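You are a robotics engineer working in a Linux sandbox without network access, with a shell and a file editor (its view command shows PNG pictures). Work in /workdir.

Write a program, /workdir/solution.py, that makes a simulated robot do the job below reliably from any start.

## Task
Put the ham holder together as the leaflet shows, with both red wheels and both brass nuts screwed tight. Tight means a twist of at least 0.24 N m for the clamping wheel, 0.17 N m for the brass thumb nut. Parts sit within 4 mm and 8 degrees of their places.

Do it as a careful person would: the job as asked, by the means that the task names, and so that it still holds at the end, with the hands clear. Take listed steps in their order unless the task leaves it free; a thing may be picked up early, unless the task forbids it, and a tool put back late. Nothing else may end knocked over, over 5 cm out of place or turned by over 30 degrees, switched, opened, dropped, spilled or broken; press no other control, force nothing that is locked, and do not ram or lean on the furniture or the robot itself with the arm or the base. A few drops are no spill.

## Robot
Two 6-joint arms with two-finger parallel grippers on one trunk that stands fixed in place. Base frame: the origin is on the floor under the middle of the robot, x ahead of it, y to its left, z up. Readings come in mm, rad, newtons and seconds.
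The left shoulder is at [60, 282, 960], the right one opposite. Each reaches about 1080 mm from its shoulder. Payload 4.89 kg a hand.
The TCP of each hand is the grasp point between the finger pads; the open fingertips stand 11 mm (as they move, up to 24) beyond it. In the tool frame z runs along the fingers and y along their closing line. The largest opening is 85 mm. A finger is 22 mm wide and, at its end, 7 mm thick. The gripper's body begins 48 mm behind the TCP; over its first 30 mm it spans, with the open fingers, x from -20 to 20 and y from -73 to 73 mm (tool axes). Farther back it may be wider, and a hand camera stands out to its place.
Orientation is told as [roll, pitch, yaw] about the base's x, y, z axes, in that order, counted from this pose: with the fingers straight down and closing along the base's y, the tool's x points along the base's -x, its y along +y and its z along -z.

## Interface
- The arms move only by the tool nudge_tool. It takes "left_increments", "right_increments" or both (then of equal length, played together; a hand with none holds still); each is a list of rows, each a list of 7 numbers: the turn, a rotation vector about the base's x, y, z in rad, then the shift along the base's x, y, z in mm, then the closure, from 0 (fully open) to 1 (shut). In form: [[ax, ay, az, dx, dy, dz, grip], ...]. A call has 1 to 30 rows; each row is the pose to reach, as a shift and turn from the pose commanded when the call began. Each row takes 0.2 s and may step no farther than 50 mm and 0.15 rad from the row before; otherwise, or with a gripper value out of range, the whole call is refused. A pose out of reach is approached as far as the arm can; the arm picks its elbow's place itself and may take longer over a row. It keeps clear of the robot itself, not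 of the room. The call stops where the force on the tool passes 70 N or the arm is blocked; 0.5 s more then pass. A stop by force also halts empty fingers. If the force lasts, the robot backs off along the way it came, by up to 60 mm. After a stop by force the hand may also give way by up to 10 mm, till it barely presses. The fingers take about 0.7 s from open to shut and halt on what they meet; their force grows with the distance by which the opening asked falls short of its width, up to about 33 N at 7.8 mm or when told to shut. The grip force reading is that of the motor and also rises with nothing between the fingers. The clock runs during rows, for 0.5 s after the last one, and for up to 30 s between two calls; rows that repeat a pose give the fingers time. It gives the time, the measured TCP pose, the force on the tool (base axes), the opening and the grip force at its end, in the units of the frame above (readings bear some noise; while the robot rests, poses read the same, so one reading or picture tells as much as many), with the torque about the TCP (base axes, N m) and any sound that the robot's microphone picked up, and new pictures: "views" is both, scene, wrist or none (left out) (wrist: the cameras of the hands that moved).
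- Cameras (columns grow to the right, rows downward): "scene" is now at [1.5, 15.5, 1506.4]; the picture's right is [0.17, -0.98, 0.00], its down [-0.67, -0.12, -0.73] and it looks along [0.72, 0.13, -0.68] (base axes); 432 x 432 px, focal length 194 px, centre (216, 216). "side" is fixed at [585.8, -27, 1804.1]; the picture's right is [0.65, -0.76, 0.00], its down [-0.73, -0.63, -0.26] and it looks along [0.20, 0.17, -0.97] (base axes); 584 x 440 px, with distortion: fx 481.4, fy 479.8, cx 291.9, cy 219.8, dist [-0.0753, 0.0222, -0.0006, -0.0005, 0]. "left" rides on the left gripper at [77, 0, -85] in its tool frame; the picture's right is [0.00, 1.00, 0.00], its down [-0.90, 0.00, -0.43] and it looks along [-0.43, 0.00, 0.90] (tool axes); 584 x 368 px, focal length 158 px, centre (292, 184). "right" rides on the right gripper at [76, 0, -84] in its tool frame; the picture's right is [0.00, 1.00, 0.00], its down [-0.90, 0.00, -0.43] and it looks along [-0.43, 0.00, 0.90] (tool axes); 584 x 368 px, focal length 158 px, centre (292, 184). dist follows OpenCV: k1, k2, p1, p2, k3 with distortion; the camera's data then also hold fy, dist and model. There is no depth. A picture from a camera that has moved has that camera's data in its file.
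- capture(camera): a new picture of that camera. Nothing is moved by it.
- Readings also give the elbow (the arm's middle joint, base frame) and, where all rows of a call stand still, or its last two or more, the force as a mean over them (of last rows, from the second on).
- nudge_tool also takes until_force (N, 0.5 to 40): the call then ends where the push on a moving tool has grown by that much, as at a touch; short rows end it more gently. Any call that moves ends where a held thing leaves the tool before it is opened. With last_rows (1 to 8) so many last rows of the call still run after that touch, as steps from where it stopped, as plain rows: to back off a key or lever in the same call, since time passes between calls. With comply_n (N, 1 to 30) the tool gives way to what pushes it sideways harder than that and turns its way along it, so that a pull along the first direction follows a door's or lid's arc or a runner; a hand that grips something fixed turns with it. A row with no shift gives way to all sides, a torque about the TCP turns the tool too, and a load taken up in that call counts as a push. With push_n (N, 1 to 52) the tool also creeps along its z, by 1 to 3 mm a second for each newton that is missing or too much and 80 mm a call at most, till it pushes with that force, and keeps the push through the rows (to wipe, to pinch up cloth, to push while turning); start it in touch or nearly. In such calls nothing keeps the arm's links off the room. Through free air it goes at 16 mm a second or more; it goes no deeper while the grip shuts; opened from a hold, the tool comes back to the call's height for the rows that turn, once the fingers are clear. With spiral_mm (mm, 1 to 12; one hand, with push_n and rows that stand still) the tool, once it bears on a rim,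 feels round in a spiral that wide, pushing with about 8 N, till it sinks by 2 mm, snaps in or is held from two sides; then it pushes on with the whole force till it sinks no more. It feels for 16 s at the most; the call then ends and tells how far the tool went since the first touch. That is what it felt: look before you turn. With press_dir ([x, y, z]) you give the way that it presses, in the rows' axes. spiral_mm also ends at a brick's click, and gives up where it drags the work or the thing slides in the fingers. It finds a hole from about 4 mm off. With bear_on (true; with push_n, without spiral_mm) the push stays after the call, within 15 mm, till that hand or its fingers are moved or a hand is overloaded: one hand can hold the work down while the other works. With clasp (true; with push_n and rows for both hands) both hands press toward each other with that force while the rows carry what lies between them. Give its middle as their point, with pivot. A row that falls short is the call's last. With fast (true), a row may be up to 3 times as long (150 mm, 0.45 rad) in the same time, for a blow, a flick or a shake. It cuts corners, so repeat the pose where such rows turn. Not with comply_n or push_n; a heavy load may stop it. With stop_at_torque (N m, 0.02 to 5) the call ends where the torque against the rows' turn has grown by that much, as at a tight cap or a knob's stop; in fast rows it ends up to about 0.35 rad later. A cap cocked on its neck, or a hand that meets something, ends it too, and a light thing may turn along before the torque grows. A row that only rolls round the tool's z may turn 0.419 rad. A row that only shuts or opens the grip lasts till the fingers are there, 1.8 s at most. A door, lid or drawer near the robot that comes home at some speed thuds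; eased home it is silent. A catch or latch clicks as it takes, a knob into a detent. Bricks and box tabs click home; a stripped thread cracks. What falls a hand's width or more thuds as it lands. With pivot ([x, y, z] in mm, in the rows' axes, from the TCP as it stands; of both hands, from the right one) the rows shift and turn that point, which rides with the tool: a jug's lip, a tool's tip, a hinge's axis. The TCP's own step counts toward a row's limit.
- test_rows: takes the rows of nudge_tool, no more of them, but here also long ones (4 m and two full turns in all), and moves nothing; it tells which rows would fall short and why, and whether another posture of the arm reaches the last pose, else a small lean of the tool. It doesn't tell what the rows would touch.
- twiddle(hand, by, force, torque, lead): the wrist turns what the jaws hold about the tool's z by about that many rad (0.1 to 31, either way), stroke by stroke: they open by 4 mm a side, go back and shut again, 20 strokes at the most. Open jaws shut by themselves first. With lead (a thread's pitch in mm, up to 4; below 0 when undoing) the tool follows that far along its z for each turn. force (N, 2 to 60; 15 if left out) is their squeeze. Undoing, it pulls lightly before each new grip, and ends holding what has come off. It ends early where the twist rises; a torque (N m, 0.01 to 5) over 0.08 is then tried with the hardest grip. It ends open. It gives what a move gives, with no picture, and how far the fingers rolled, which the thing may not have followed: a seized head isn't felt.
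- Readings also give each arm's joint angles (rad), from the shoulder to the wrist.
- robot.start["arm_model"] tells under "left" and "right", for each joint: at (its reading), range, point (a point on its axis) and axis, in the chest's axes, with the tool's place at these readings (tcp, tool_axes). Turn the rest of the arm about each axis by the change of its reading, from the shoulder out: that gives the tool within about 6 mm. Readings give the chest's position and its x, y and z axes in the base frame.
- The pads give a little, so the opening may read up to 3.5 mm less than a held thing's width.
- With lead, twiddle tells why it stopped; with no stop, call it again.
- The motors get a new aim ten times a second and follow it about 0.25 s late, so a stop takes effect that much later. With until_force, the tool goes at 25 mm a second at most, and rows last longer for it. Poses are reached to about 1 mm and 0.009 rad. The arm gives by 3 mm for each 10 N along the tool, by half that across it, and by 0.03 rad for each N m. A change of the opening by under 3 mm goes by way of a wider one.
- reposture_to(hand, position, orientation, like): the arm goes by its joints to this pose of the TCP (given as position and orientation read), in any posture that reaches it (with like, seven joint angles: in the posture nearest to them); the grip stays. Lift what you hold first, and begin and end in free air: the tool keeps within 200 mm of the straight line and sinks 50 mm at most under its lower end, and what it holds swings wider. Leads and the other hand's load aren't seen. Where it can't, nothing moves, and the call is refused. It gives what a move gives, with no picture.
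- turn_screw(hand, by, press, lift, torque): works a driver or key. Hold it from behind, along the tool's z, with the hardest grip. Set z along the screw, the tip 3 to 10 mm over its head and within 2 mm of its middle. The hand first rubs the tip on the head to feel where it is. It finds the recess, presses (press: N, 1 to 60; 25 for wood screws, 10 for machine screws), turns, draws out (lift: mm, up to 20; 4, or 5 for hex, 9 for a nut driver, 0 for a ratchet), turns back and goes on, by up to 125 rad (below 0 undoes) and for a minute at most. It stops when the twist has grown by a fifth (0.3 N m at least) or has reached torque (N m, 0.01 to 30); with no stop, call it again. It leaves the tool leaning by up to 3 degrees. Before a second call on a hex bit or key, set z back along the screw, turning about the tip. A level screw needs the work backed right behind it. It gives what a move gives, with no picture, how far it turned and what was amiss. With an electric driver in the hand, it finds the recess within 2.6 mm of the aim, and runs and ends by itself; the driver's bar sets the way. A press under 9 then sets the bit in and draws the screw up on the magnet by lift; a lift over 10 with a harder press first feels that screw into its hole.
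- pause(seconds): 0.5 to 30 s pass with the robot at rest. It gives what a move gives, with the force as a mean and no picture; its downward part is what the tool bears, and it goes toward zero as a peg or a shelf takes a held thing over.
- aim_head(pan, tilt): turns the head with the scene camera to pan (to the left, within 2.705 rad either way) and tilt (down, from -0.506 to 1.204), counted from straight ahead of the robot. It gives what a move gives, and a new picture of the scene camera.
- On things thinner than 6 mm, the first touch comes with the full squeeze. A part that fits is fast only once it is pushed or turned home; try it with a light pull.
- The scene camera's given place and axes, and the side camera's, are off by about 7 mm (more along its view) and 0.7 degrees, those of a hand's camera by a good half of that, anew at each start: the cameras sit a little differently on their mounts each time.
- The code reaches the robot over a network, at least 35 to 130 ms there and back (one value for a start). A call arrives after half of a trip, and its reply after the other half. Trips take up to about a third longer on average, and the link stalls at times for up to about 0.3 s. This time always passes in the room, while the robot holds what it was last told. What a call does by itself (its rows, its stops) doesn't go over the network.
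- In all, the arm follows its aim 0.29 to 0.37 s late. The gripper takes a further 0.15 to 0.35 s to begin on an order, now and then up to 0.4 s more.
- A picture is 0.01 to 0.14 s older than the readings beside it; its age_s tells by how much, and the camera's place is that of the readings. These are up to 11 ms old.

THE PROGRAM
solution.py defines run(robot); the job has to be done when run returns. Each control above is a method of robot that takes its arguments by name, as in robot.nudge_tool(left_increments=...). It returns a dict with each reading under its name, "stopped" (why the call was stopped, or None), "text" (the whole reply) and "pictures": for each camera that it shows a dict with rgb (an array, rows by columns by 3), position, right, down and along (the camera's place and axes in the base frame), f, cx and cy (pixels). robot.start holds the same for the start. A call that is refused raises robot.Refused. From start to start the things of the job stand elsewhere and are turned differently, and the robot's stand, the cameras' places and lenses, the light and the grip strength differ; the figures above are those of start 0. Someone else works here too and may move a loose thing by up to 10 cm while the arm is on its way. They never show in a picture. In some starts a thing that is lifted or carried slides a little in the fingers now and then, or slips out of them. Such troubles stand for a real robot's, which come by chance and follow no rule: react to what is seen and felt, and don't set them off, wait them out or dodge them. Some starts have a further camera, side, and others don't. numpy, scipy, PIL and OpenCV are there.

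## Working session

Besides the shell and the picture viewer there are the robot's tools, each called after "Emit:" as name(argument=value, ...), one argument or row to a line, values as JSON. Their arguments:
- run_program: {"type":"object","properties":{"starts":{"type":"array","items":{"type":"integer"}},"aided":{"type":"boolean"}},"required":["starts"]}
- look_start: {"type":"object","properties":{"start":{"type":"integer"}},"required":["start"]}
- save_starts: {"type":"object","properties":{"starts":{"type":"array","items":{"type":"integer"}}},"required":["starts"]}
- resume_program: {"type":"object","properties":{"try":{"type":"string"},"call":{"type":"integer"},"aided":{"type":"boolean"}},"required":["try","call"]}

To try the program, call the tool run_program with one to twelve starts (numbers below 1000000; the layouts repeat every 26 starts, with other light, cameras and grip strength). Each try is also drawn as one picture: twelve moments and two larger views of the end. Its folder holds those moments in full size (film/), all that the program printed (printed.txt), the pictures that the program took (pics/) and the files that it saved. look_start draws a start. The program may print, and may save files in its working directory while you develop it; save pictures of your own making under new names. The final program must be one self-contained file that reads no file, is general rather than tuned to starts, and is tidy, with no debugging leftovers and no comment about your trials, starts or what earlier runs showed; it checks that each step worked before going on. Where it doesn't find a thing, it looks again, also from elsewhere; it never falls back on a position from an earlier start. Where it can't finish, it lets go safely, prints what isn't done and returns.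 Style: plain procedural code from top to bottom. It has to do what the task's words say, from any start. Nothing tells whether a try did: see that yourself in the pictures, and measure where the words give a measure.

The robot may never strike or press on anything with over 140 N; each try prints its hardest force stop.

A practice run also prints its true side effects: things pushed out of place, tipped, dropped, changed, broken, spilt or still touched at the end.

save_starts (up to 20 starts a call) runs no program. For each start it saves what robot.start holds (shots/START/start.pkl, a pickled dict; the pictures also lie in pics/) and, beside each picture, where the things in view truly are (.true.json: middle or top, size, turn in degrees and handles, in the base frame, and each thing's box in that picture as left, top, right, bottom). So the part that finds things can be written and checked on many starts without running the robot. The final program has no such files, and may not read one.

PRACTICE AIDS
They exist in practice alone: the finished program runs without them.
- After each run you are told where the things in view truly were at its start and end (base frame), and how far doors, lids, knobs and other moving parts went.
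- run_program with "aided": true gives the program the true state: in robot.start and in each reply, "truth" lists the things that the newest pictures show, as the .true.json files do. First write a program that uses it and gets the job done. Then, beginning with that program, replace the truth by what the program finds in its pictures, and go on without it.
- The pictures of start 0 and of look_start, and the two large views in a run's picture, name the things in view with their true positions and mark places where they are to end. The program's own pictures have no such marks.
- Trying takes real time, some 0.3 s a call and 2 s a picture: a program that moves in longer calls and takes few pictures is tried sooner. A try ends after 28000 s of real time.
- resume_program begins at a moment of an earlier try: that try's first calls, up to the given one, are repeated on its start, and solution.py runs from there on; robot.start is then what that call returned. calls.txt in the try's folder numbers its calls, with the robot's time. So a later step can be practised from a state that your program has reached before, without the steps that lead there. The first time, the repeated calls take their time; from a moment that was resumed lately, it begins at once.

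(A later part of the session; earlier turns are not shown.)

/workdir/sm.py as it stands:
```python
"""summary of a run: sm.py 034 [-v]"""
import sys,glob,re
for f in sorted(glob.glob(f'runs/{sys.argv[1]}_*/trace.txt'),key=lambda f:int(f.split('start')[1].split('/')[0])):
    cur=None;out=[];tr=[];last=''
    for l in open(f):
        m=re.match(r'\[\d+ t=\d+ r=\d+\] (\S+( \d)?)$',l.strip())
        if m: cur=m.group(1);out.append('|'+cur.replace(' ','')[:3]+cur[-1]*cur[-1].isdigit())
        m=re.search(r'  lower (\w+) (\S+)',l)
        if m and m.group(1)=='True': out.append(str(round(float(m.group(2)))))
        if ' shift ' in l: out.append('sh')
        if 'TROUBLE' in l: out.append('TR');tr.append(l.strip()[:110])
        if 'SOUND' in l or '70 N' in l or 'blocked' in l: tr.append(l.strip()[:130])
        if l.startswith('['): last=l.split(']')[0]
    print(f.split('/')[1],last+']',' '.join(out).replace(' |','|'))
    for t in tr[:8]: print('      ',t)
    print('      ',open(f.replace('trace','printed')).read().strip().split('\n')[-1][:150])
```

Emit:
run_program(
  starts=[12,23,15,16,17,18,19,20,21,22,24,25],
)

```text
start 12: the program ran to its end; ended at 1064 s after 587 calls; force stops 0; side effects: none; picture: runs/035_start12/film.png
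truly, at the start (base frame, mm): ham holder board middle [901.0, 196.0, 824.0], turned -92.0 degrees; fat dish middle [901.0, 535.0, 748.0], turned -79.0 degrees; ham cradle middle [714.0, 508.0, 763.0], turned -68.0 degrees; wooden post middle [1038.0, -64.0, 795.0], turned -61.0 degrees; dowel middle [665.0, 257.0, 760.0], turned -107.0 degrees; cross arm middle [750.0, -183.0, 772.0], turned -100.0 degrees; hoof saddle middle [725.0, -67.0, 753.0], turned -79.0 degrees; clamp bar middle [779.0, 97.0, 750.0], turned -3.0 degrees; clamping wheel middle [730.0, 297.0, 750.0], turned -117.0 degrees; brass thumb nut middle [710.0, 171.0, 748.0], turned -117.0 degrees; clamping wheel middle [781.0, 375.0, 750.0], turned -85.0 degrees; brass thumb nut middle [773.0, 245.0, 748.0], turned -98.0 degrees; dowel holder middle [665.0, 257.0, 750.0], turned -107.0 degrees
truly, at the end (base frame, mm): ham holder board middle [832.0, 617.0, 824.0], turned -73.0 degrees; fat dish middle [798.0, 728.0, 772.0], turned -61.0 degrees; ham cradle middle [798.0, 728.0, 790.0], turned -73.0 degrees; wooden post middle [873.0, 483.0, 819.0], turned -73.0 degrees; dowel middle [865.0, 507.0, 874.0], turned -103.0 degrees; cross arm middle [869.0, 493.0, 906.0], turned -73.0 degrees; hoof saddle middle [858.0, 531.0, 907.0], turned -73.0 degrees; clamp bar middle [857.0, 532.0, 930.0], turned -73.0 degrees; clamping wheel middle [799.0, 728.0, 781.0], turned -152.0 degrees; brass thumb nut middle [915.0, 548.0, 933.0], turned -142.0 degrees; clamping wheel middle [879.0, 459.0, 904.0], turned -91.0 degrees; brass thumb nut middle [800.0, 514.0, 933.0], turned -141.0 degrees; dowel holder middle [665.0, 258.0, 750.0], turned -107.0 degrees
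The ham holder is put together.
TWIST [0.45, 0.39, 0.25, 0.23]

start 23: the program ran to its end; ended at 1577 s after 999 calls; force stops 0; side effects: none; picture: runs/035_start23/film.png
truly, at the start (base frame, mm): ham holder board middle [892.0, 242.0, 824.0], turned -96.0 degrees; fat dish middle [908.0, 589.0, 748.0], turned -92.0 degrees; ham cradle middle [722.0, 497.0, 763.0], turned -85.0 degrees; wooden post middle [1042.0, -124.0, 795.0], turned -75.0 degrees; dowel middle [754.0, 265.0, 760.0], turned -91.0 degrees; cross arm middle [868.0, -210.0, 772.0], turned -89.0 degrees; hoof saddle middle [785.0, -51.0, 753.0], turned -98.0 degrees; clamp bar middle [710.0, 114.0, 750.0], turned 8.0 degrees; clamping wheel middle [656.0, 313.0, 750.0], turned -62.0 degrees; brass thumb nut middle [762.0, 137.0, 748.0], turned -82.0 degrees; clamping wheel middle [750.0, 394.0, 750.0], turned -75.0 degrees; brass thumb nut middle [694.0, 225.0, 748.0], turned -76.0 degrees; dowel holder middle [754.0, 265.0, 750.0], turned -91.0 degrees
truly, at the end (base frame, mm): ham holder board middle [860.0, 455.0, 824.0], turned -86.0 degrees; fat dish middle [854.0, 570.0, 772.0], turned -87.0 degrees; ham cradle middle [853.0, 569.0, 790.0], turned -86.0 degrees; wooden post middle [870.0, 315.0, 819.0], turned -86.0 degrees; dowel middle [868.0, 340.0, 874.0], turned -89.0 degrees; cross arm middle [869.0, 325.0, 906.0], turned -87.0 degrees; hoof saddle middle [867.0, 365.0, 907.0], turned -87.0 degrees; clamp bar middle [867.0, 364.0, 930.0], turned 93.0 degrees; clamping wheel middle [853.0, 570.0, 781.0], turned -83.0 degrees; brass thumb nut middle [806.0, 361.0, 933.0], turned -113.0 degrees; clamping wheel middle [871.0, 290.0, 904.0], turned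 -122.0 degrees; brass thumb nut middle [926.0, 368.0, 933.0], turned -103.0 degrees; dowel holder middle [754.0, 265.0, 750.0], turned -91.0 degrees
The ham holder is put together.
TWIST [0.44, 0.37, 0.21, 0.21]

start 15: the program ran to its end; ended at 814 s after 445 calls; force stops 0; side effects: none; picture: runs/035_start15/film.png
truly, at the start (base frame, mm): ham holder board middle [891.0, 195.0, 824.0], turned -92.0 degrees; fat dish middle [943.0, 550.0, 748.0], turned -120.0 degrees; ham cradle middle [729.0, 502.0, 763.0], turned -84.0 degrees; wooden post middle [926.0, -71.0, 795.0], turned -96.0 degrees; dowel middle [690.0, 275.0, 760.0], turned -70.0 degrees; cross arm middle [766.0, -164.0, 772.0], turned -125.0 degrees; hoof saddle middle [708.0, -23.0, 753.0], turned -100.0 degrees; clamp bar middle [671.0, 117.0, 750.0], turned 11.0 degrees; clamping wheel middle [654.0, 405.0, 750.0], turned -69.0 degrees; brass thumb nut middle [753.0, 146.0, 748.0], turned -97.0 degrees; clamping wheel middle [739.0, 395.0, 750.0], turned -112.0 degrees; brass thumb nut middle [760.0, 257.0, 748.0], turned -53.0 degrees; dowel holder middle [690.0, 275.0, 750.0], turned -70.0 degrees
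truly, at the end (base frame, mm): ham holder board middle [846.0, 421.0, 824.0], turned -83.0 degrees; fat dish middle [831.0, 535.0, 772.0], turned -112.0 degrees; ham cradle middle [831.0, 535.0, 790.0], turned -82.0 degrees; wooden post middle [864.0, 282.0, 819.0], turned -83.0 degrees; dowel middle [861.0, 307.0, 874.0], turned -82.0 degrees; cross arm middle [862.0, 292.0, 906.0], turned -83.0 degrees; hoof saddle middle [697.0, -71.0, 754.0], turned 74.0 degrees; clamp bar middle [671.0, 117.0, 750.0], turned 11.0 degrees; clamping wheel middle [831.0, 535.0, 781.0], turned -74.0 degrees; brass thumb nut middle [753.0, 146.0, 748.0], turned -97.0 degrees; clamping wheel middle [867.0, 257.0, 904.0], turned -139.0 degrees; brass thumb nut middle [760.0, 257.0, 748.0], turned -53.0 degrees; dowel holder middle [690.0, 274.0, 750.0], turned -69.0 degrees
saddle: it has slipped out of the fingers
saddle: the fingers did not get it
saddle: the fingers did not get it
saddle: the fingers did not get it
saddle: it is not where it was
saddle: it is not where it was
saddle: it is not where it was
saddle: it is not where it was
Giving up: the saddle could not be fitted.
Not done: saddle, bar, nut 1, nut 2.
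TWIST [0.51, 0.38]

start 16: the program ran to its end; ended at 946 s after 530 calls; force stops 0; side effects: none; picture: runs/035_start16/film.png
truly, at the start (base frame, mm): ham holder board middle [907.0, 204.0, 824.0], turned -89.0 degrees; fat dish middle [1008.0, 546.0, 748.0], turned -119.0 degrees; ham cradle middle [736.0, 516.0, 763.0], turned -97.0 degrees; wooden post middle [917.0, -125.0, 795.0], turned -84.0 degrees; dowel middle [699.0, 325.0, 760.0], turned -85.0 degrees; cross arm middle [748.0, -167.0, 772.0], turned -74.0 degrees; hoof saddle middle [712.0, -32.0, 753.0], turned -90.0 degrees; clamp bar middle [713.0, 74.0, 750.0], turned 0.0 degrees; clamping wheel middle [700.0, 442.0, 750.0], turned -85.0 degrees; brass thumb nut middle [682.0, 196.0, 748.0], turned -95.0 degrees; clamping wheel middle [765.0, 439.0, 750.0], turned -87.0 degrees; brass thumb nut middle [767.0, 324.0, 748.0], turned -61.0 degrees; dowel holder middle [699.0, 325.0, 750.0], turned -85.0 degrees
truly, at the end (base frame, mm): ham holder board middle [831.0, 606.0, 824.0], turned -74.0 degrees; fat dish middle [798.0, 716.0, 772.0], turned -100.0 degrees; ham cradle middle [798.0, 717.0, 790.0], turned -73.0 degrees; wooden post middle [871.0, 472.0, 819.0], turned -73.0 degrees; dowel middle [863.0, 496.0, 874.0], turned -73.0 degrees; cross arm middle [867.0, 482.0, 906.0], turned -73.0 degrees; hoof saddle middle [855.0, 520.0, 907.0], turned -74.0 degrees; clamp bar middle [855.0, 519.0, 930.0], turned 106.0 degrees; clamping wheel middle [799.0, 716.0, 781.0], turned -152.0 degrees; brass thumb nut middle [914.0, 537.0, 933.0], turned -116.0 degrees; clamping wheel middle [878.0, 448.0, 904.0], turned -126.0 degrees; brass thumb nut middle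 [799.0, 503.0, 933.0], turned -79.0 degrees; dowel holder middle [699.0, 325.0, 750.0], turned -85.0 degrees
cradle: it is not where it was
The ham holder is put together.
TWIST [0.55, 0.46, 0.29, 0.29]

start 17: the program ran to its end; ended at 1125 s after 671 calls; force stops 0; side effects: none; picture: runs/035_start17/film.png
truly, at the start (base frame, mm): ham holder board middle [930.0, 221.0, 824.0], turned -83.0 degrees; fat dish middle [944.0, 530.0, 748.0], turned -110.0 degrees; ham cradle middle [730.0, 506.0, 763.0], turned -77.0 degrees; wooden post middle [973.0, -118.0, 795.0], turned -121.0 degrees; dowel middle [713.0, 306.0, 760.0], turned -90.0 degrees; cross arm middle [749.0, -159.0, 772.0], turned -97.0 degrees; hoof saddle middle [707.0, -45.0, 753.0], turned -85.0 degrees; clamp bar middle [702.0, 117.0, 750.0], turned 7.0 degrees; clamping wheel middle [652.0, 389.0, 750.0], turned -87.0 degrees; brass thumb nut middle [672.0, 252.0, 748.0], turned -98.0 degrees; clamping wheel middle [710.0, 416.0, 750.0], turned -71.0 degrees; brass thumb nut middle [778.0, 309.0, 748.0], turned -53.0 degrees; dowel holder middle [713.0, 306.0, 750.0], turned -90.0 degrees
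truly, at the end (base frame, mm): ham holder board middle [835.0, 574.0, 824.0], turned -77.0 degrees; fat dish middle [808.0, 687.0, 772.0], turned -98.0 degrees; ham cradle middle [808.0, 686.0, 790.0], turned -77.0 degrees; wooden post middle [866.0, 438.0, 819.0], turned -77.0 degrees; dowel middle [861.0, 462.0, 874.0], turned -85.0 degrees; cross arm middle [865.0, 447.0, 906.0], turned -77.0 degrees; hoof saddle middle [856.0, 487.0, 907.0], turned -77.0 degrees; clamp bar middle [856.0, 486.0, 930.0], turned 103.0 degrees; clamping wheel middle [808.0, 686.0, 781.0], turned -156.0 degrees; brass thumb nut middle [914.0, 499.0, 933.0], turned -136.0 degrees; clamping wheel middle [872.0, 413.0, 904.0], turned -86.0 degrees; brass thumb nut middle [797.0, 473.0, 933.0], turned -68.0 degrees; dowel holder middle [713.0, 306.0, 750.0], turned -90.0 degrees
wheel 2: it is not where it was
bar: it has slipped out of the fingers
The ham holder is put together.
TWIST [0.43, 0.38, 0.21, 0.27]

start 18: the program ran to its end; ended at 1096 s after 643 calls; force stops 0; side effects: none; picture: runs/035_start18/film.png
truly, at the start (base frame, mm): ham holder board middle [913.0, 241.0, 824.0], turned -78.0 degrees; fat dish middle [962.0, 578.0, 748.0], turned -121.0 degrees; ham cradle middle [740.0, 527.0, 763.0], turned -95.0 degrees; wooden post middle [934.0, -136.0, 795.0], turned -91.0 degrees; dowel middle [690.0, 314.0, 760.0], turned -62.0 degrees; cross arm middle [758.0, -183.0, 772.0], turned -81.0 degrees; hoof saddle middle [706.0, -18.0, 753.0], turned -86.0 degrees; clamp bar middle [672.0, 126.0, 750.0], turned -21.0 degrees; clamping wheel middle [683.0, 386.0, 750.0], turned -73.0 degrees; brass thumb nut middle [674.0, 250.0, 748.0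], turned -92.0 degrees; clamping wheel middle [755.0, 269.0, 750.0], turned -88.0 degrees; brass thumb nut middle [767.0, 168.0, 748.0], turned -64.0 degrees; dowel holder middle [690.0, 314.0, 750.0], turned -62.0 degrees
truly, at the end (base frame, mm): ham holder board middle [829.0, 461.0, 824.0], turned -70.0 degrees; fat dish middle [789.0, 569.0, 772.0], turned -96.0 degrees; ham cradle middle [789.0, 570.0, 790.0], turned -70.0 degrees; wooden post middle [877.0, 330.0, 819.0], turned -70.0 degrees; dowel middle [868.0, 353.0, 874.0], turned -72.0 degrees; cross arm middle [872.0, 340.0, 906.0], turned -70.0 degrees; hoof saddle middle [859.0, 377.0, 907.0], turned -70.0 degrees; clamp bar middle [859.0, 378.0, 930.0], turned -70.0 degrees; clamping wheel middle [885.0, 306.0, 904.0], turned -76.0 degrees; brass thumb nut middle [916.0, 397.0, 933.0], turned -166.0 degrees; clamping wheel middle [790.0, 569.0, 781.0], turned -150.0 degrees; brass thumb nut middle [803.0, 357.0, 933.0], turned -104.0 degrees; dowel holder middle [690.0, 314.0, 750.0], turned -62.0 degrees
nut 1: it has slipped out of the fingers
The ham holder is put together.
TWIST [0.74, 0.45, 0.26, 0.28]

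start 19: the program ran to its end; ended at 1115 s after 655 calls; force stops 0; side effects: none; picture: runs/035_start19/film.png
truly, at the start (base frame, mm): ham holder board middle [892.0, 220.0, 824.0], turned -99.0 degrees; fat dish middle [943.0, 579.0, 748.0], turned -117.0 degrees; ham cradle middle [735.0, 518.0, 763.0], turned -92.0 degrees; wooden post middle [1006.0, -107.0, 795.0], turned -97.0 degrees; dowel middle [679.0, 308.0, 760.0], turned -77.0 degrees; cross arm middle [799.0, -189.0, 772.0], turned -98.0 degrees; hoof saddle middle [810.0, -53.0, 753.0], turned -81.0 degrees; clamp bar middle [708.0, 78.0, 750.0], turned -20.0 degrees; clamping wheel middle [692.0, 393.0, 750.0], turned -52.0 degrees; brass thumb nut middle [676.0, 249.0, 748.0], turned -97.0 degrees; clamping wheel middle [750.0, 390.0, 750.0], turned -90.0 degrees; brass thumb nut middle [734.0, 212.0, 748.0], turned -78.0 degrees; dowel holder middle [679.0, 308.0, 750.0], turned -77.0 degrees
truly, at the end (base frame, mm): ham holder board middle [856.0, 394.0, 824.0], turned -89.0 degrees; fat dish middle [855.0, 509.0, 772.0], turned -116.0 degrees; ham cradle middle [855.0, 508.0, 790.0], turned -89.0 degrees; wooden post middle [858.0, 254.0, 819.0], turned -89.0 degrees; dowel middle [858.0, 279.0, 874.0], turned -89.0 degrees; cross arm middle [858.0, 265.0, 906.0], turned -89.0 degrees; hoof saddle middle [858.0, 304.0, 907.0], turned -89.0 degrees; clamp bar middle [858.0, 304.0, 930.0], turned -89.0 degrees; clamping wheel middle [858.0, 229.0, 904.0], turned -85.0 degrees; brass thumb nut middle [797.0, 303.0, 933.0], turned -77.0 degrees; clamping wheel middle [854.0, 509.0, 781.0], turned -174.0 degrees; brass thumb nut middle [917.0, 305.0, 933.0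], turned -107.0 degrees; dowel holder middle [679.0, 308.0, 750.0], turned -77.0 degrees
arm: it has slipped out of the fingers
The ham holder is put together.
TWIST [0.48, 0.4, 0.26, 0.24]

start 20: the program ran to its end; ended at 526 s after 291 calls; force stops 0; side effects: none; picture: runs/035_start20/film.png
truly, at the start (base frame, mm): ham holder board middle [912.0, 253.0, 824.0], turned -94.0 degrees; fat dish middle [922.0, 580.0, 748.0], turned -72.0 degrees; ham cradle middle [738.0, 508.0, 763.0], turned -87.0 degrees; wooden post middle [938.0, -147.0, 795.0], turned -125.0 degrees; dowel middle [688.0, 291.0, 760.0], turned -65.0 degrees; cross arm middle [726.0, -170.0, 772.0], turned -91.0 degrees; hoof saddle middle [742.0, -8.0, 753.0], turned -92.0 degrees; clamp bar middle [687.0, 126.0, 750.0], turned 1.0 degrees; clamping wheel middle [686.0, 377.0, 750.0], turned -112.0 degrees; brass thumb nut middle [751.0, 128.0, 748.0], turned -126.0 degrees; clamping wheel middle [759.0, 331.0, 750.0], turned -67.0 degrees; brass thumb nut middle [773.0, 212.0, 748.0], turned -82.0 degrees; dowel holder middle [688.0, 291.0, 750.0], turned -65.0 degrees
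truly, at the end (base frame, mm): ham holder board middle [851.0, 567.0, 824.0], turned -82.0 degrees; fat dish middle [835.0, 682.0, 772.0], turned -64.0 degrees; ham cradle middle [835.0, 682.0, 790.0], turned -82.0 degrees; wooden post middle [870.0, 428.0, 819.0], turned -82.0 degrees; dowel middle [867.0, 453.0, 874.0], turned -52.0 degrees; cross arm middle [726.0, -170.0, 772.0], turned -91.0 degrees; hoof saddle middle [742.0, -8.0, 753.0], turned -92.0 degrees; clamp bar middle [687.0, 126.0, 750.0], turned 1.0 degrees; clamping wheel middle [686.0, 377.0, 750.0], turned -112.0 degrees; brass thumb nut middle [751.0, 128.0, 748.0], turned -126.0 degrees; clamping wheel middle [835.0, 681.0, 781.0], turned -73.0 degrees; brass thumb nut middle [773.0, 212.0, 748.0], turned -82.0 degrees; dowel holder middle [688.0, 291.0, 750.0], turned -65.0 degrees
dowel: it is not in its place
dowel: neither hand can get at it
dowel: neither hand can get at it
dowel: neither hand can get at it
dowel: neither hand can get at it
dowel: neither hand can get at it
dowel: neither hand can get at it
dowel: neither hand can get at it
Giving up: the dowel could not be fitted.
Not done: dowel, arm, wheel 2, saddle, bar, nut 1, nut 2.
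TWIST [0.42]

start 21: the program ran to its end; ended at 1146 s after 719 calls; force stops 0; side effects: none; picture: runs/035_start21/film.png
truly, at the start (base frame, mm): ham holder board middle [912.0, 240.0, 824.0], turned -95.0 degrees; fat dish middle [970.0, 536.0, 748.0], turned -97.0 degrees; ham cradle middle [751.0, 519.0, 763.0], turned -93.0 degrees; wooden post middle [871.0, -33.0, 795.0], turned -116.0 degrees; dowel middle [742.0, 291.0, 760.0], turned -55.0 degrees; cross arm middle [883.0, -180.0, 772.0], turned -67.0 degrees; hoof saddle middle [725.0, -11.0, 753.0], turned -87.0 degrees; clamp bar middle [733.0, 103.0, 750.0], turned -20.0 degrees; clamping wheel middle [689.0, 388.0, 750.0], turned -62.0 degrees; brass thumb nut middle [650.0, 213.0, 748.0], turned -82.0 degrees; clamping wheel middle [755.0, 365.0, 750.0], turned -104.0 degrees; brass thumb nut middle [788.0, 230.0, 748.0], turned -113.0 degrees; dowel holder middle [742.0, 291.0, 750.0], turned -55.0 degrees
truly, at the end (base frame, mm): ham holder board middle [848.0, 506.0, 824.0], turned -77.0 degrees; fat dish middle [822.0, 618.0, 772.0], turned -85.0 degrees; ham cradle middle [822.0, 618.0, 790.0], turned -77.0 degrees; wooden post middle [880.0, 369.0, 819.0], turned -77.0 degrees; dowel middle [874.0, 394.0, 874.0], turned -48.0 degrees; cross arm middle [877.0, 379.0, 906.0], turned -77.0 degrees; hoof saddle middle [868.0, 417.0, 907.0], turned -77.0 degrees; clamp bar middle [867.0, 417.0, 930.0], turned -76.0 degrees; clamping wheel middle [886.0, 345.0, 904.0], turned -73.0 degrees; brass thumb nut middle [650.0, 213.0, 748.0], turned -82.0 degrees; clamping wheel middle [823.0, 618.0, 781.0], turned -155.0 degrees; brass thumb nut middle [716.0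, 404.0, 751.0], turned -84.0 degrees; dowel holder middle [742.0, 291.0, 750.0], turned -55.0 degrees
dish: it has shifted too far in the fingers
dish: it has slipped out of the fingers
nut 1: it has slipped out of the fingers
nut 1: it is not where it was
nut 1: it does not go over its pin
nut 1: it does not go over its pin
nut 1: it does not go over its pin
nut 1: neither hand can get at it
nut 1: neither hand can get at it
nut 1: neither hand can get at it
Giving up: the nut 1 could not be fitted.
Not done: nut 1, nut 2.
TWIST [0.43, 0.38]

start 22: the program ran to its end; ended at 1038 s after 587 calls; force stops 0; side effects: none; picture: runs/035_start22/film.png
truly, at the start (base frame, mm): ham holder board middle [916.0, 226.0, 824.0], turned -84.0 degrees; fat dish middle [948.0, 548.0, 748.0], turned -76.0 degrees; ham cradle middle [712.0, 465.0, 763.0], turned -93.0 degrees; wooden post middle [1013.0, -135.0, 795.0], turned -122.0 degrees; dowel middle [687.0, 286.0, 760.0], turned -76.0 degrees; cross arm middle [802.0, -170.0, 772.0], turned -72.0 degrees; hoof saddle middle [807.0, -36.0, 753.0], turned -90.0 degrees; clamp bar middle [740.0, 88.0, 750.0], turned -10.0 degrees; clamping wheel middle [667.0, 354.0, 750.0], turned -67.0 degrees; brass thumb nut middle [672.0, 176.0, 748.0], turned -94.0 degrees; clamping wheel middle [776.0, 375.0, 750.0], turned -115.0 degrees; brass thumb nut middle [783.0, 311.0, 748.0], turned -82.0 degrees; dowel holder middle [687.0, 286.0, 750.0], turned -76.0 degrees
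truly, at the end (base frame, mm): ham holder board middle [825.0, 611.0, 824.0], turned -69.0 degrees; fat dish middle [781.0, 718.0, 772.0], turned -52.0 degrees; ham cradle middle [782.0, 718.0, 790.0], turned -69.0 degrees; wooden post middle [876.0, 480.0, 819.0], turned -69.0 degrees; dowel middle [867.0, 504.0, 874.0], turned -69.0 degrees; cross arm middle [872.0, 490.0, 906.0], turned -69.0 degrees; hoof saddle middle [857.0, 527.0, 907.0], turned -68.0 degrees; clamp bar middle [858.0, 527.0, 930.0], turned -68.0 degrees; clamping wheel middle [783.0, 718.0, 781.0], turned -147.0 degrees; brass thumb nut middle [914.0, 548.0, 933.0], turned -103.0 degrees; clamping wheel middle [885.0, 457.0, 904.0], turned -142.0 degrees; brass thumb nut middle [802.0, 505.0, 933.0], turned -110.0 degrees; dowel holder middle [687.0, 286.0, 750.0], turned -76.0 degrees
wheel 2: it is not where it was
The ham holder is put together.
TWIST [0.4, 0.38, 0.25, 0.29]

start 24: the program ran to its end; ended at 988 s after 580 calls; force stops 0; side effects: none; picture: runs/035_start24/film.png
truly, at the start (base frame, mm): ham holder board middle [921.0, 201.0, 824.0], turned -86.0 degrees; fat dish middle [961.0, 572.0, 748.0], turned -92.0 degrees; ham cradle middle [726.0, 519.0, 763.0], turned -117.0 degrees; wooden post middle [956.0, -105.0, 795.0], turned -67.0 degrees; dowel middle [679.0, 280.0, 760.0], turned -58.0 degrees; cross arm middle [735.0, -180.0, 772.0], turned -102.0 degrees; hoof saddle middle [710.0, -32.0, 753.0], turned -70.0 degrees; clamp bar middle [687.0, 131.0, 750.0], turned -21.0 degrees; clamping wheel middle [674.0, 396.0, 750.0], turned -115.0 degrees; brass thumb nut middle [798.0, 222.0, 748.0], turned -83.0 degrees; clamping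 wheel middle [768.0, 372.0, 750.0], turned -129.0 degrees; brass thumb nut middle [794.0, 306.0, 748.0], turned -120.0 degrees; dowel holder middle [679.0, 280.0, 750.0], turned -58.0 degrees
truly, at the end (base frame, mm): ham holder board middle [826.0, 599.0, 824.0], turned -69.0 degrees; fat dish middle [784.0, 706.0, 772.0], turned -64.0 degrees; ham cradle middle [784.0, 707.0, 790.0], turned -69.0 degrees; wooden post middle [877.0, 468.0, 819.0], turned -68.0 degrees; dowel middle [869.0, 492.0, 874.0], turned -68.0 degrees; cross arm middle [874.0, 478.0, 906.0], turned -69.0 degrees; hoof saddle middle [697.0, 2.0, 754.0], turned 116.0 degrees; clamp bar middle [687.0, 131.0, 750.0], turned -21.0 degrees; clamping wheel middle [785.0, 706.0, 781.0], turned -149.0 degrees; brass thumb nut middle [798.0, 222.0, 748.0], turned -83.0 degrees; clamping wheel middle [886.0, 446.0, 904.0], turned -162.0 degrees; brass thumb nut middle [794.0, 306.0, 748.0], turned -120.0 degrees; dowel holder middle [679.0, 279.0, 750.0], turned -58.0 degrees
dish: it has shifted too far in the fingers
dish: it is not where it was
saddle: it has slipped out of the fingers
saddle: the saddle is nowhere to be seen
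saddle: the saddle is nowhere to be seen
saddle: the saddle is nowhere to be seen
saddle: the saddle is nowhere to be seen
saddle: the saddle is nowhere to be seen
saddle: the saddle is nowhere to be seen
saddle: the saddle is nowhere to be seen
Giving up: the saddle could not be fitted.
Not done: saddle, bar, nut 1, nut 2.
TWIST [0.48, 0.37]

start 25: the program ran to its end; ended at 578 s after 331 calls; force stops 0; side effects: none; picture: runs/035_start25/film.png
truly, at the start (base frame, mm): ham holder board middle [892.0, 252.0, 824.0], turned -94.0 degrees; fat dish middle [941.0, 578.0, 748.0], turned -84.0 degrees; ham cradle middle [703.0, 536.0, 763.0], turned -92.0 degrees; wooden post middle [987.0, -144.0, 795.0], turned -79.0 degrees; dowel middle [673.0, 232.0, 760.0], turned -69.0 degrees; cross arm middle [822.0, -197.0, 772.0], turned -68.0 degrees; hoof saddle middle [775.0, -63.0, 753.0], turned -75.0 degrees; clamp bar middle [720.0, 93.0, 750.0], turned 18.0 degrees; clamping wheel middle [669.0, 436.0, 750.0], turned -66.0 degrees; brass thumb nut middle [650.0, 288.0, 748.0], turned -93.0 degrees; clamping wheel middle [676.0, 350.0, 750.0], turned -102.0 degrees; brass thumb nut middle [737.0, 219.0, 748.0], turned -100.0 degrees; dowel holder middle [673.0, 232.0, 750.0], turned -69.0 degrees
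truly, at the end (base frame, mm): ham holder board middle [847.0, 382.0, 824.0], turned -84.0 degrees; fat dish middle [834.0, 497.0, 772.0], turned -77.0 degrees; ham cradle middle [833.0, 497.0, 790.0], turned -84.0 degrees; wooden post middle [861.0, 243.0, 819.0], turned -84.0 degrees; dowel middle [859.0, 268.0, 874.0], turned -84.0 degrees; cross arm middle [822.0, -197.0, 772.0], turned -68.0 degrees; hoof saddle middle [775.0, -63.0, 753.0], turned -75.0 degrees; clamp bar middle [720.0, 93.0, 750.0], turned 18.0 degrees; clamping wheel middle [669.0, 436.0, 750.0], turned -66.0 degrees; brass thumb nut middle [650.0, 288.0, 748.0], turned -93.0 degrees; clamping wheel middle [834.0, 496.0, 781.0], turned -164.0 degrees; brass thumb nut middle [737.0, 219.0, 748.0], turned -100.0 degrees; dowel holder middle [673.0, 232.0, 750.0], turned -69.0 degrees
dowel: it is not in its place
dowel: neither hand can get at it
dowel: neither hand can get at it
dowel: neither hand can get at it
dowel: neither hand can get at it
dowel: neither hand can get at it
dowel: it is not where it was
dowel: neither hand can get at it
Giving up: the dowel could not be fitted.
Not done: dowel, arm, wheel 2, saddle, bar, nut 1, nut 2.
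TWIST [0.47]
```

```bash
cd /workdir; python3 sm.py 035 | cut -c1-260
```

```text
035_start12 [585 t=1058 r=2114] |dis 2|cra 0|whe1 8|pos sh 0|dow 14 14 0|arm sh|whe2 14 8|sad 0|bar 0|nut1 6|nut2 6
       TWIST [0.45, 0.39, 0.25, 0.23]
035_start15 [443 t=808 r=1186] |dis -2|cra -1|whe1 8|pos sh 130 130 130 130 130 0|dow 0|arm sh 20 0|whe2 7|sad TR|sad TR|sad TR|sad TR|sad TR|sad sh TR|sad sh TR|sad sh TR
       [339 t=604 r=963] TROUBLE saddle: it has slipped out of the fingers
       [358 t=640 r=1003] TROUBLE saddle: the fingers did not get it
       [378 t=677 r=1042] TROUBLE saddle: the fingers did not get it
       [397 t=712 r=1082] TROUBLE saddle: the fingers did not get it
       [412 t=741 r=1114] TROUBLE saddle: it is not where it was
       [423 t=766 r=1140] TROUBLE saddle: it is not where it was
       [434 t=791 r=1167] TROUBLE saddle: it is not where it was
       [443 t=808 r=1186] TROUBLE saddle: it is not where it was
       TWIST [0.51, 0.38]
035_start16 [528 t=941 r=1754] |dis -2|cra TR|cra 0|whe1 8|pos sh 0|dow 14 0|arm sh|whe2 7|sad sh 0|bar 0|nut1 12 6|nut2 6
       [53 t=93 r=135] TROUBLE cradle: it is not where it was
       TWIST [0.55, 0.46, 0.29, 0.29]
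035_start17 [669 t=1119 r=2250] |dis|cra 0|whe1 8|pos sh 0|dow 0|arm|whe2 TR|whe2 7|sad 0|bar TR|bar 0|nut1 6|nut2 6
       [268 t=483 r=807] TROUBLE wheel 2: it is not where it was
       [380 t=682 r=1169] TROUBLE bar: it has slipped out of the fingers
       TWIST [0.43, 0.38, 0.21, 0.27]
035_start18 [641 t=1090 r=1932] |dis 6 5 6 4 4 3|cra 0|whe1 8|pos sh 130 130 0|dow 0|arm sh 34 20 0|whe2 8|sad 0|bar 0|nut1 TR|nut1 12 6|nut2 11 11 12 12 6
       [442 t=758 r=1236] TROUBLE nut 1: it has slipped out of the fingers
       TWIST [0.74, 0.45, 0.26, 0.28]
035_start19 [653 t=1110 r=2087] |dis -1|cra 0|whe1 8|pos sh 0|dow 0|arm sh TR|arm 34|whe2 14 14 11 7|sad 0|bar 0|nut1 6|nut2 12 11 6
       [264 t=466 r=767] TROUBLE arm: it has slipped out of the fingers
       TWIST [0.48, 0.4, 0.26, 0.24]
035_start20 [289 t=517 r=787] |dis -1|cra 0|whe1 8|pos sh 130 0|dow 14 15 14 15 16 16 0 TR|dow TR|dow TR|dow TR|dow TR|dow TR|dow TR|dow TR
       [240 t=431 r=680] TROUBLE dowel: it is not in its place
       [247 t=441 r=694] TROUBLE dowel: neither hand can get at it
       [254 t=454 r=710] TROUBLE dowel: neither hand can get at it
       [261 t=466 r=725] TROUBLE dowel: neither hand can get at it
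       [268 t=479 r=741] TROUBLE dowel: neither hand can get at it
       [275 t=492 r=756] TROUBLE dowel: neither hand can get at it
       [282 t=504 r=771] TROUBLE dowel: neither hand can get at it
       [289 t=517 r=787] TROUBLE dowel: neither hand can get at it
       TWIST [0.42]
035_start21 [717 t=1140 r=1798] |dis TR|dis TR|dis -1|cra 0|whe1 8|pos sh 0|dow 0|arm sh|whe2 7|sad 44 43 44 42 34 9 -1|bar 0|nut1 TR|nut1 sh TR|nut1 13 13 11 13 12 13 13 12 13 12 12 13 13 13 12 12 13 11 TR|nut1 12 12 12 13 12 12 13 12 13 13 12 13 13 13 13 12 
       [43 t=80 r=112] TROUBLE dish: it has shifted too far in the fingers
       [46 t=86 r=119] TROUBLE dish: it has slipped out of the fingers
       [380 t=690 r=1096] TROUBLE nut 1: it has slipped out of the fingers
       [391 t=710 r=1119] TROUBLE nut 1: it is not where it was
       [482 t=836 r=1322] TROUBLE nut 1: it does not go over its pin
       [589 t=971 r=1547] TROUBLE nut 1: it does not go over its pin
       [690 t=1099 r=1747] TROUBLE nut 1: it does not go over its pin
       [703 t=1116 r=1771] TROUBLE nut 1: neither hand can get at it
       TWIST [0.43, 0.38]
035_start22 [585 t=1033 r=1829] |dis -1|cra 0|whe1 8|pos sh 0|dow 15 14 0|arm sh|whe2 TR|whe2 8|sad 0|bar 0|nut1 6|nut2 6
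       [310 t=542 r=861] TROUBLE wheel 2: it is not where it was
       TWIST [0.4, 0.38, 0.25, 0.29]
035_start23 [997 t=1571 r=3443] |dis|cra 3 0|whe1 8|pos sh sh 130|dow 0|arm sh 0|whe2 7|sad 33 1|bar 2|nut1 11 6|nut2 12 6
       TWIST [0.44, 0.37, 0.21, 0.21]
035_start24 [578 t=979 r=1422] |dis TR|dis TR|dis|cra 0|whe1 8|pos sh 0|dow 0|arm 1|whe2 7|sad TR|sad TR|sad TR|sad TR|sad TR|sad TR|sad TR|sad TR
       [43 t=80 r=103] TROUBLE dish: it has shifted too far in the fingers
       [62 t=108 r=139] TROUBLE dish: it is not where it was
       [346 t=626 r=1007] TROUBLE saddle: it has slipped out of the fingers
       [380 t=676 r=1067] TROUBLE saddle: the saddle is nowhere to be seen
       [413 t=726 r=1126] TROUBLE saddle: the saddle is nowhere to be seen
       [446 t=776 r=1189] TROUBLE saddle: the saddle is nowhere to be seen
       [479 t=827 r=1251] TROUBLE saddle: the saddle is nowhere to be seen
       [512 t=879 r=1307] TROUBLE saddle: the saddle is nowhere to be seen
       TWIST [0.48, 0.37]
035_start25 [329 t=570 r=865] |dis -2|cra 2 0|whe1 8|pos sh 145 0|dow 15 14 15 0 TR|dow TR|dow TR|dow TR|dow TR|dow TR|dow sh TR|dow TR
       [278 t=471 r=750] TROUBLE dowel: it is not in its place
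       [285 t=482 r=765] TROUBLE dowel: neither hand can get at it
       [292 t=495 r=782] TROUBLE dowel: neither hand can get at it
       [299 t=509 r=797] TROUBLE dowel: neither hand can get at it
       [306 t=522 r=812] TROUBLE dowel: neither hand can get at it
       [313 t=535 r=829] TROUBLE dowel: neither hand can get at it
       [322 t=558 r=851] TROUBLE dowel: it is not where it was
       [329 t=570 r=865] TROUBLE dowel: neither hand can get at it
       TWIST [0.47]
```

```bash
cd /workdir; for s in 20 25; do echo == $s; grep -n -A22 "\] dowel$" runs/035_start$s/trace.txt | head -34 | cut -c1-200; done; grep -h -A1 "placed" runs/035_start*/trace.txt | grep placed | awk '{print $5, $NF}' | tr '\n' ';'
```

```text
== 20
105:[197 t=369 r=590] dowel
106-[200 t=375 r=596]   assembly 0.82 [ 0.24  0.16 -0.  ] 0.06
107-[200 t=375 r=596]   play [0.08 0.01] 0.07 0.0
108-[202 t=378 r=600]   seen 0.82 [-0.53  0.44  0.  ] 0.7
109-[205 t=383 r=604]   gap 12.0 29.8 [-0.3 -1.2 -0.9]
110-[206 t=383 r=605]   in fingers 0.74 [-0.49  0.25 -0.  ] -0.0
111-[209 t=388 r=615]   hold 0.61 [ 0.57 -0.1 ] free 0.5 0.92 [ 0.   -0.12  0.73] 0.0 12.0 1.47
112-[209 t=388 r=615]   assembly 0.8 [-0.05 -0.11 -0.  ] 0.01
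113-[212 t=393 r=622]   lower True 14.3 [0.18 0.06] [0.26 0.11 0.11] [0.  0.2 0.5]
114-[216 t=398 r=630]   lower True 14.7 [-0.72 -0.11] [0.21 0.01 0.11] [-0.3  0.3  0.5]
115-[219 t=403 r=637]   lower True 14.4 [ 0.15 -0.28] [0.21 0.01 0.11] [-0.1  0.6  0.7]
116-[223 t=407 r=644]   lower True 15.0 [1.64 0.96] [ 0.26  0.11 -0.41] [0.3 0.5 0.6]
117-[226 t=411 r=651]   lower True 15.9 [-2.45 -0.54] [ 0.21  0.01 -0.41] [ 0.3 -0.5  0.4]
118-[229 t=415 r=657]   lower True 16.1 [ 1.93 -0.35] [-0.28 -0.04  0.51] [ 0.4 -0.6  0.7]
119-[233 t=419 r=662]   hold 0.72 [-0.71 -0.09] free 0.72 1.28 [-0.   -0.1  -1.06] 0.0 12.0 -0.32
120-[233 t=419 r=662]   assembly 0.78 [-0.39  0.12 -0.  ] 0.02
121-[235 t=424 r=669]   lower False 11.4 [-0.59 -0.69] [ 0.09 -0.19 -0.03] [-0.3  1.4  0.5]
122-[237 t=428 r=676]   lower True -0.3 [-0.36 -0.41] [ 0.04 -0.16 -0.03] [0.  0.5 1. ]
123-[240 t=431 r=680]   assembly 0.71 [-0.03 -0.57 -0.  ] 0.04
124-[240 t=431 r=680]   placed 0.41 [-0.03 -0.18 -0.  ] -0.0 0.93
125-[240 t=431 r=680] TROUBLE dowel: it is not in its place
126:[240 t=431 r=680] dowel
127-[247 t=441 r=691]   review holder 0.53
128-[247 t=441 r=693]   search dowel [0.   0.53 0.49 0.49 0.3  0.15 0.73 0.74 0.72] [865.83 452.57 857.54] [1122.08  389.15  769.54] 90.0
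129-[247 t=441 r=694] TROUBLE dowel: neither hand can get at it
130:[247 t=441 r=694] dowel
131-[254 t=454 r=709]   search dowel [0.   0.   0.72 0.65 0.72] [1122.08  389.15  769.54] [1128.95  398.35  745.54] 90.0
132-[254 t=454 r=710] TROUBLE dowel: neither hand can get at it
133:[254 t=454 r=710] dowel
134-[261 t=466 r=724]   search dowel [0.   0.   0.69 0.65 0.77] [1128.95  398.35  745.54] [1120.19  381.52  745.59] 32.01
135-[261 t=466 r=725] TROUBLE dowel: neither hand can get at it
136:[261 t=466 r=725] dowel
137-[268 t=479 r=741]   search dowel [0.   0.   0.72 0.69 0.73] [1120.19  381.52  745.59] [1118.96  381.97  744.91] 29.81
138-[268 t=479 r=741] TROUBLE dowel: neither hand can get at it
== 25
144:[238 t=416 r=669] dowel
145-[241 t=422 r=676]   assembly 0.85 [-0.02 -0.27  0.  ] 0.0
146-[241 t=422 r=676]   play [ 0.08 -0.22] -0.09 -0.21
147-[243 t=425 r=679]   seen 0.85 [-0.06 -0.04  0.  ] 0.68
148-[247 t=430 r=686]   gap 11.5 36.9 [ 0.5 -0.4  0.5]
149-[248 t=430 r=687]   in fingers 0.72 [-0.65 -0.17 -0.  ] 0.0
150-[251 t=435 r=695]   hold 0.53 [ 0.6  -0.06] free 0.63 1.01 [ 0.   -0.06  0.82] -0.0 11.5 -0.37
151-[251 t=435 r=695]   assembly 0.87 [-0.3   0.17 -0.  ] 0.01
152-[256 t=443 r=706]   lower True 14.8 [0.28 0.07] [-0.25 -0.05 -0.05] [-0.6  0.   0.4]
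153-[263 t=451 r=719]   lower True 14.3 [-0.82  1.2 ] [-0.36 -0.02 -0.05] [ 0.6 -0.4  1.3]
154-[270 t=459 r=730]   lower True 15.2 [-0.68 -0.44] [-0.25 -0.05 -0.05] [0.6 0.7 0. ]
155-[273 t=464 r=737]   lower False 11.4 [0.6  1.05] [-0.22  0.06 -0.05] [-0.6  0.9  0.1]
156-[275 t=468 r=746]   lower True 0.0 [0.48 0.98] [-0.33  0.09 -0.05] [-0.7 -0.5  1.3]
157-[278 t=471 r=750]   assembly 0.85 [-0.08  0.01 -0.  ] 0.0
158-[278 t=471 r=750]   placed 0.39 [-0.08 -0.03 -0.  ] 0.0 0.93
159-[278 t=471 r=750] TROUBLE dowel: it is not in its place
160:[278 t=471 r=750] dowel
161-[285 t=482 r=764]   search dowel [0.   0.61 0.52 0.56 0.34 0.   0.66 0.71 0.54] [858.62 267.17 858.11] [1140.83  172.3   770.11] 90.0
162-[285 t=482 r=765] TROUBLE dowel: neither hand can get at it
163:[285 t=482 r=765] dowel
164-[292 t=495 r=781]   search dowel [0.   0.   0.66 0.7  0.7 ] [1140.83  172.3   770.11] [1067.42  310.1   778.75] 27.14
165-[292 t=495 r=782] TROUBLE dowel: neither hand can get at it
166:[292 t=495 r=782] dowel
167-[299 t=509 r=796]   search dowel [0.   0.   0.65 0.61 0.71] [1067.42  310.1   778.75] [1118.35  380.85  776.78] 34.79
168-[299 t=509 r=797] TROUBLE dowel: neither hand can get at it
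169:[299 t=509 r=797] dowel
170-[306 t=522 r=811]   search dowel [0.   0.   0.62 0.63 0.69] [1118.35  380.85  776.78] [1115.95  367.22  778.76] 38.36
171-[306 t=522 r=812] TROUBLE dowel: neither hand can get at it
172:[306 t=522 r=812] dowel
173-[313 t=535 r=828]   search dowel [0.   0.   0.68 0.63 0.78] [1115.95  367.22  778.76] [1112.47  377.    784.7 ] 40.39
174-[313 t=535 r=829] TROUBLE dowel: neither hand can get at it
175:[313 t=535 r=829] dowel
176-[320 t=549 r=842]   search dowel [0.   0.   0.66 0.63 0.73] [1112.47  377.    784.7 ] [1043.88  210.3   775.12] 25.18
177-[320 t=549 r=843]  shift left [1043.88  210.3 ] [898. 102.] [20.  0.]
0.85 0.95;0.75 0.89;0.91 0.93;0.76 0.87;0.57 0.93;0.78 0.87;0.89 0.94;0.86 0.87;0.91 0.88;0.71 0.81;0.64 0.72;0.85 0.96;0.85 0.9;0.93 0.94;0.77 0.87;0.47 0.93;0.78 0.87;0.92 0.94;0.87 0.96;0.9 0.91;0.93 0.93;0.87 0.87;0.59 0.93;0.88 0.89;0.95 0.94;0.92 0.88;0.91 0.87;0.8 0.83;0.81 0.78;0.87 0.95;0.81 0.92;0.94 0.93;0.87 0.87;0.64 0.93;0.87 0.89;0.96 0.94;0.93 0.89;0.93 0.9;0.81 0.84;0.78 0.79;0.87 0.95;0.93 0.89;0.87 0.92;0.88 0.87;0.71 0.93;0.86 0.9;0.94 0.93;0.93 0.91;0.93 0.92;0.88 0.81;0.82 0.77;0.88 0.96;0.93 0.9;0.92 0.93;0.87 0.87;0.68 0.93;0.83 0.89;0.96 0.93;0.96 0.92;0.95 0.92;0.84 0.83;0.84 0.8;0.83 0.96;0.76 0.91;0.93 0.94;0.82 0.87;0.41 0.93;0.87 0.95;0.92 0.91;0.94 0.93;0.88 0.87;0.71 0.92;0.85 0.9;0.95 0.93;0.87 0.9;0.92 0.91;0.89 0.96;0.89 0.91;0.9 0.92;0.87 0.87;0.68 0.93;0.8 0.89;0.93 0.94;0.9 0.9;0.95 0.9;0.83 0.8;0.8 0.77;0.87 0.95;0.92 0.89;0.92 0.93;0.86 0.87;0.47 0.93;0.84 0.88;0.95 0.93;0.92 0.92;0.88 0.92;0.81 0.81;0.75 0.77;0.88 0.95;0.92 0.89;0.88 0.94;0.9 0.87;0.49 0.93;0.87 0.87;0.93 0.94;0.81 0.96;0.75 0.9;0.92 0.94;0.75 0.87;0.39 0.93;
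```

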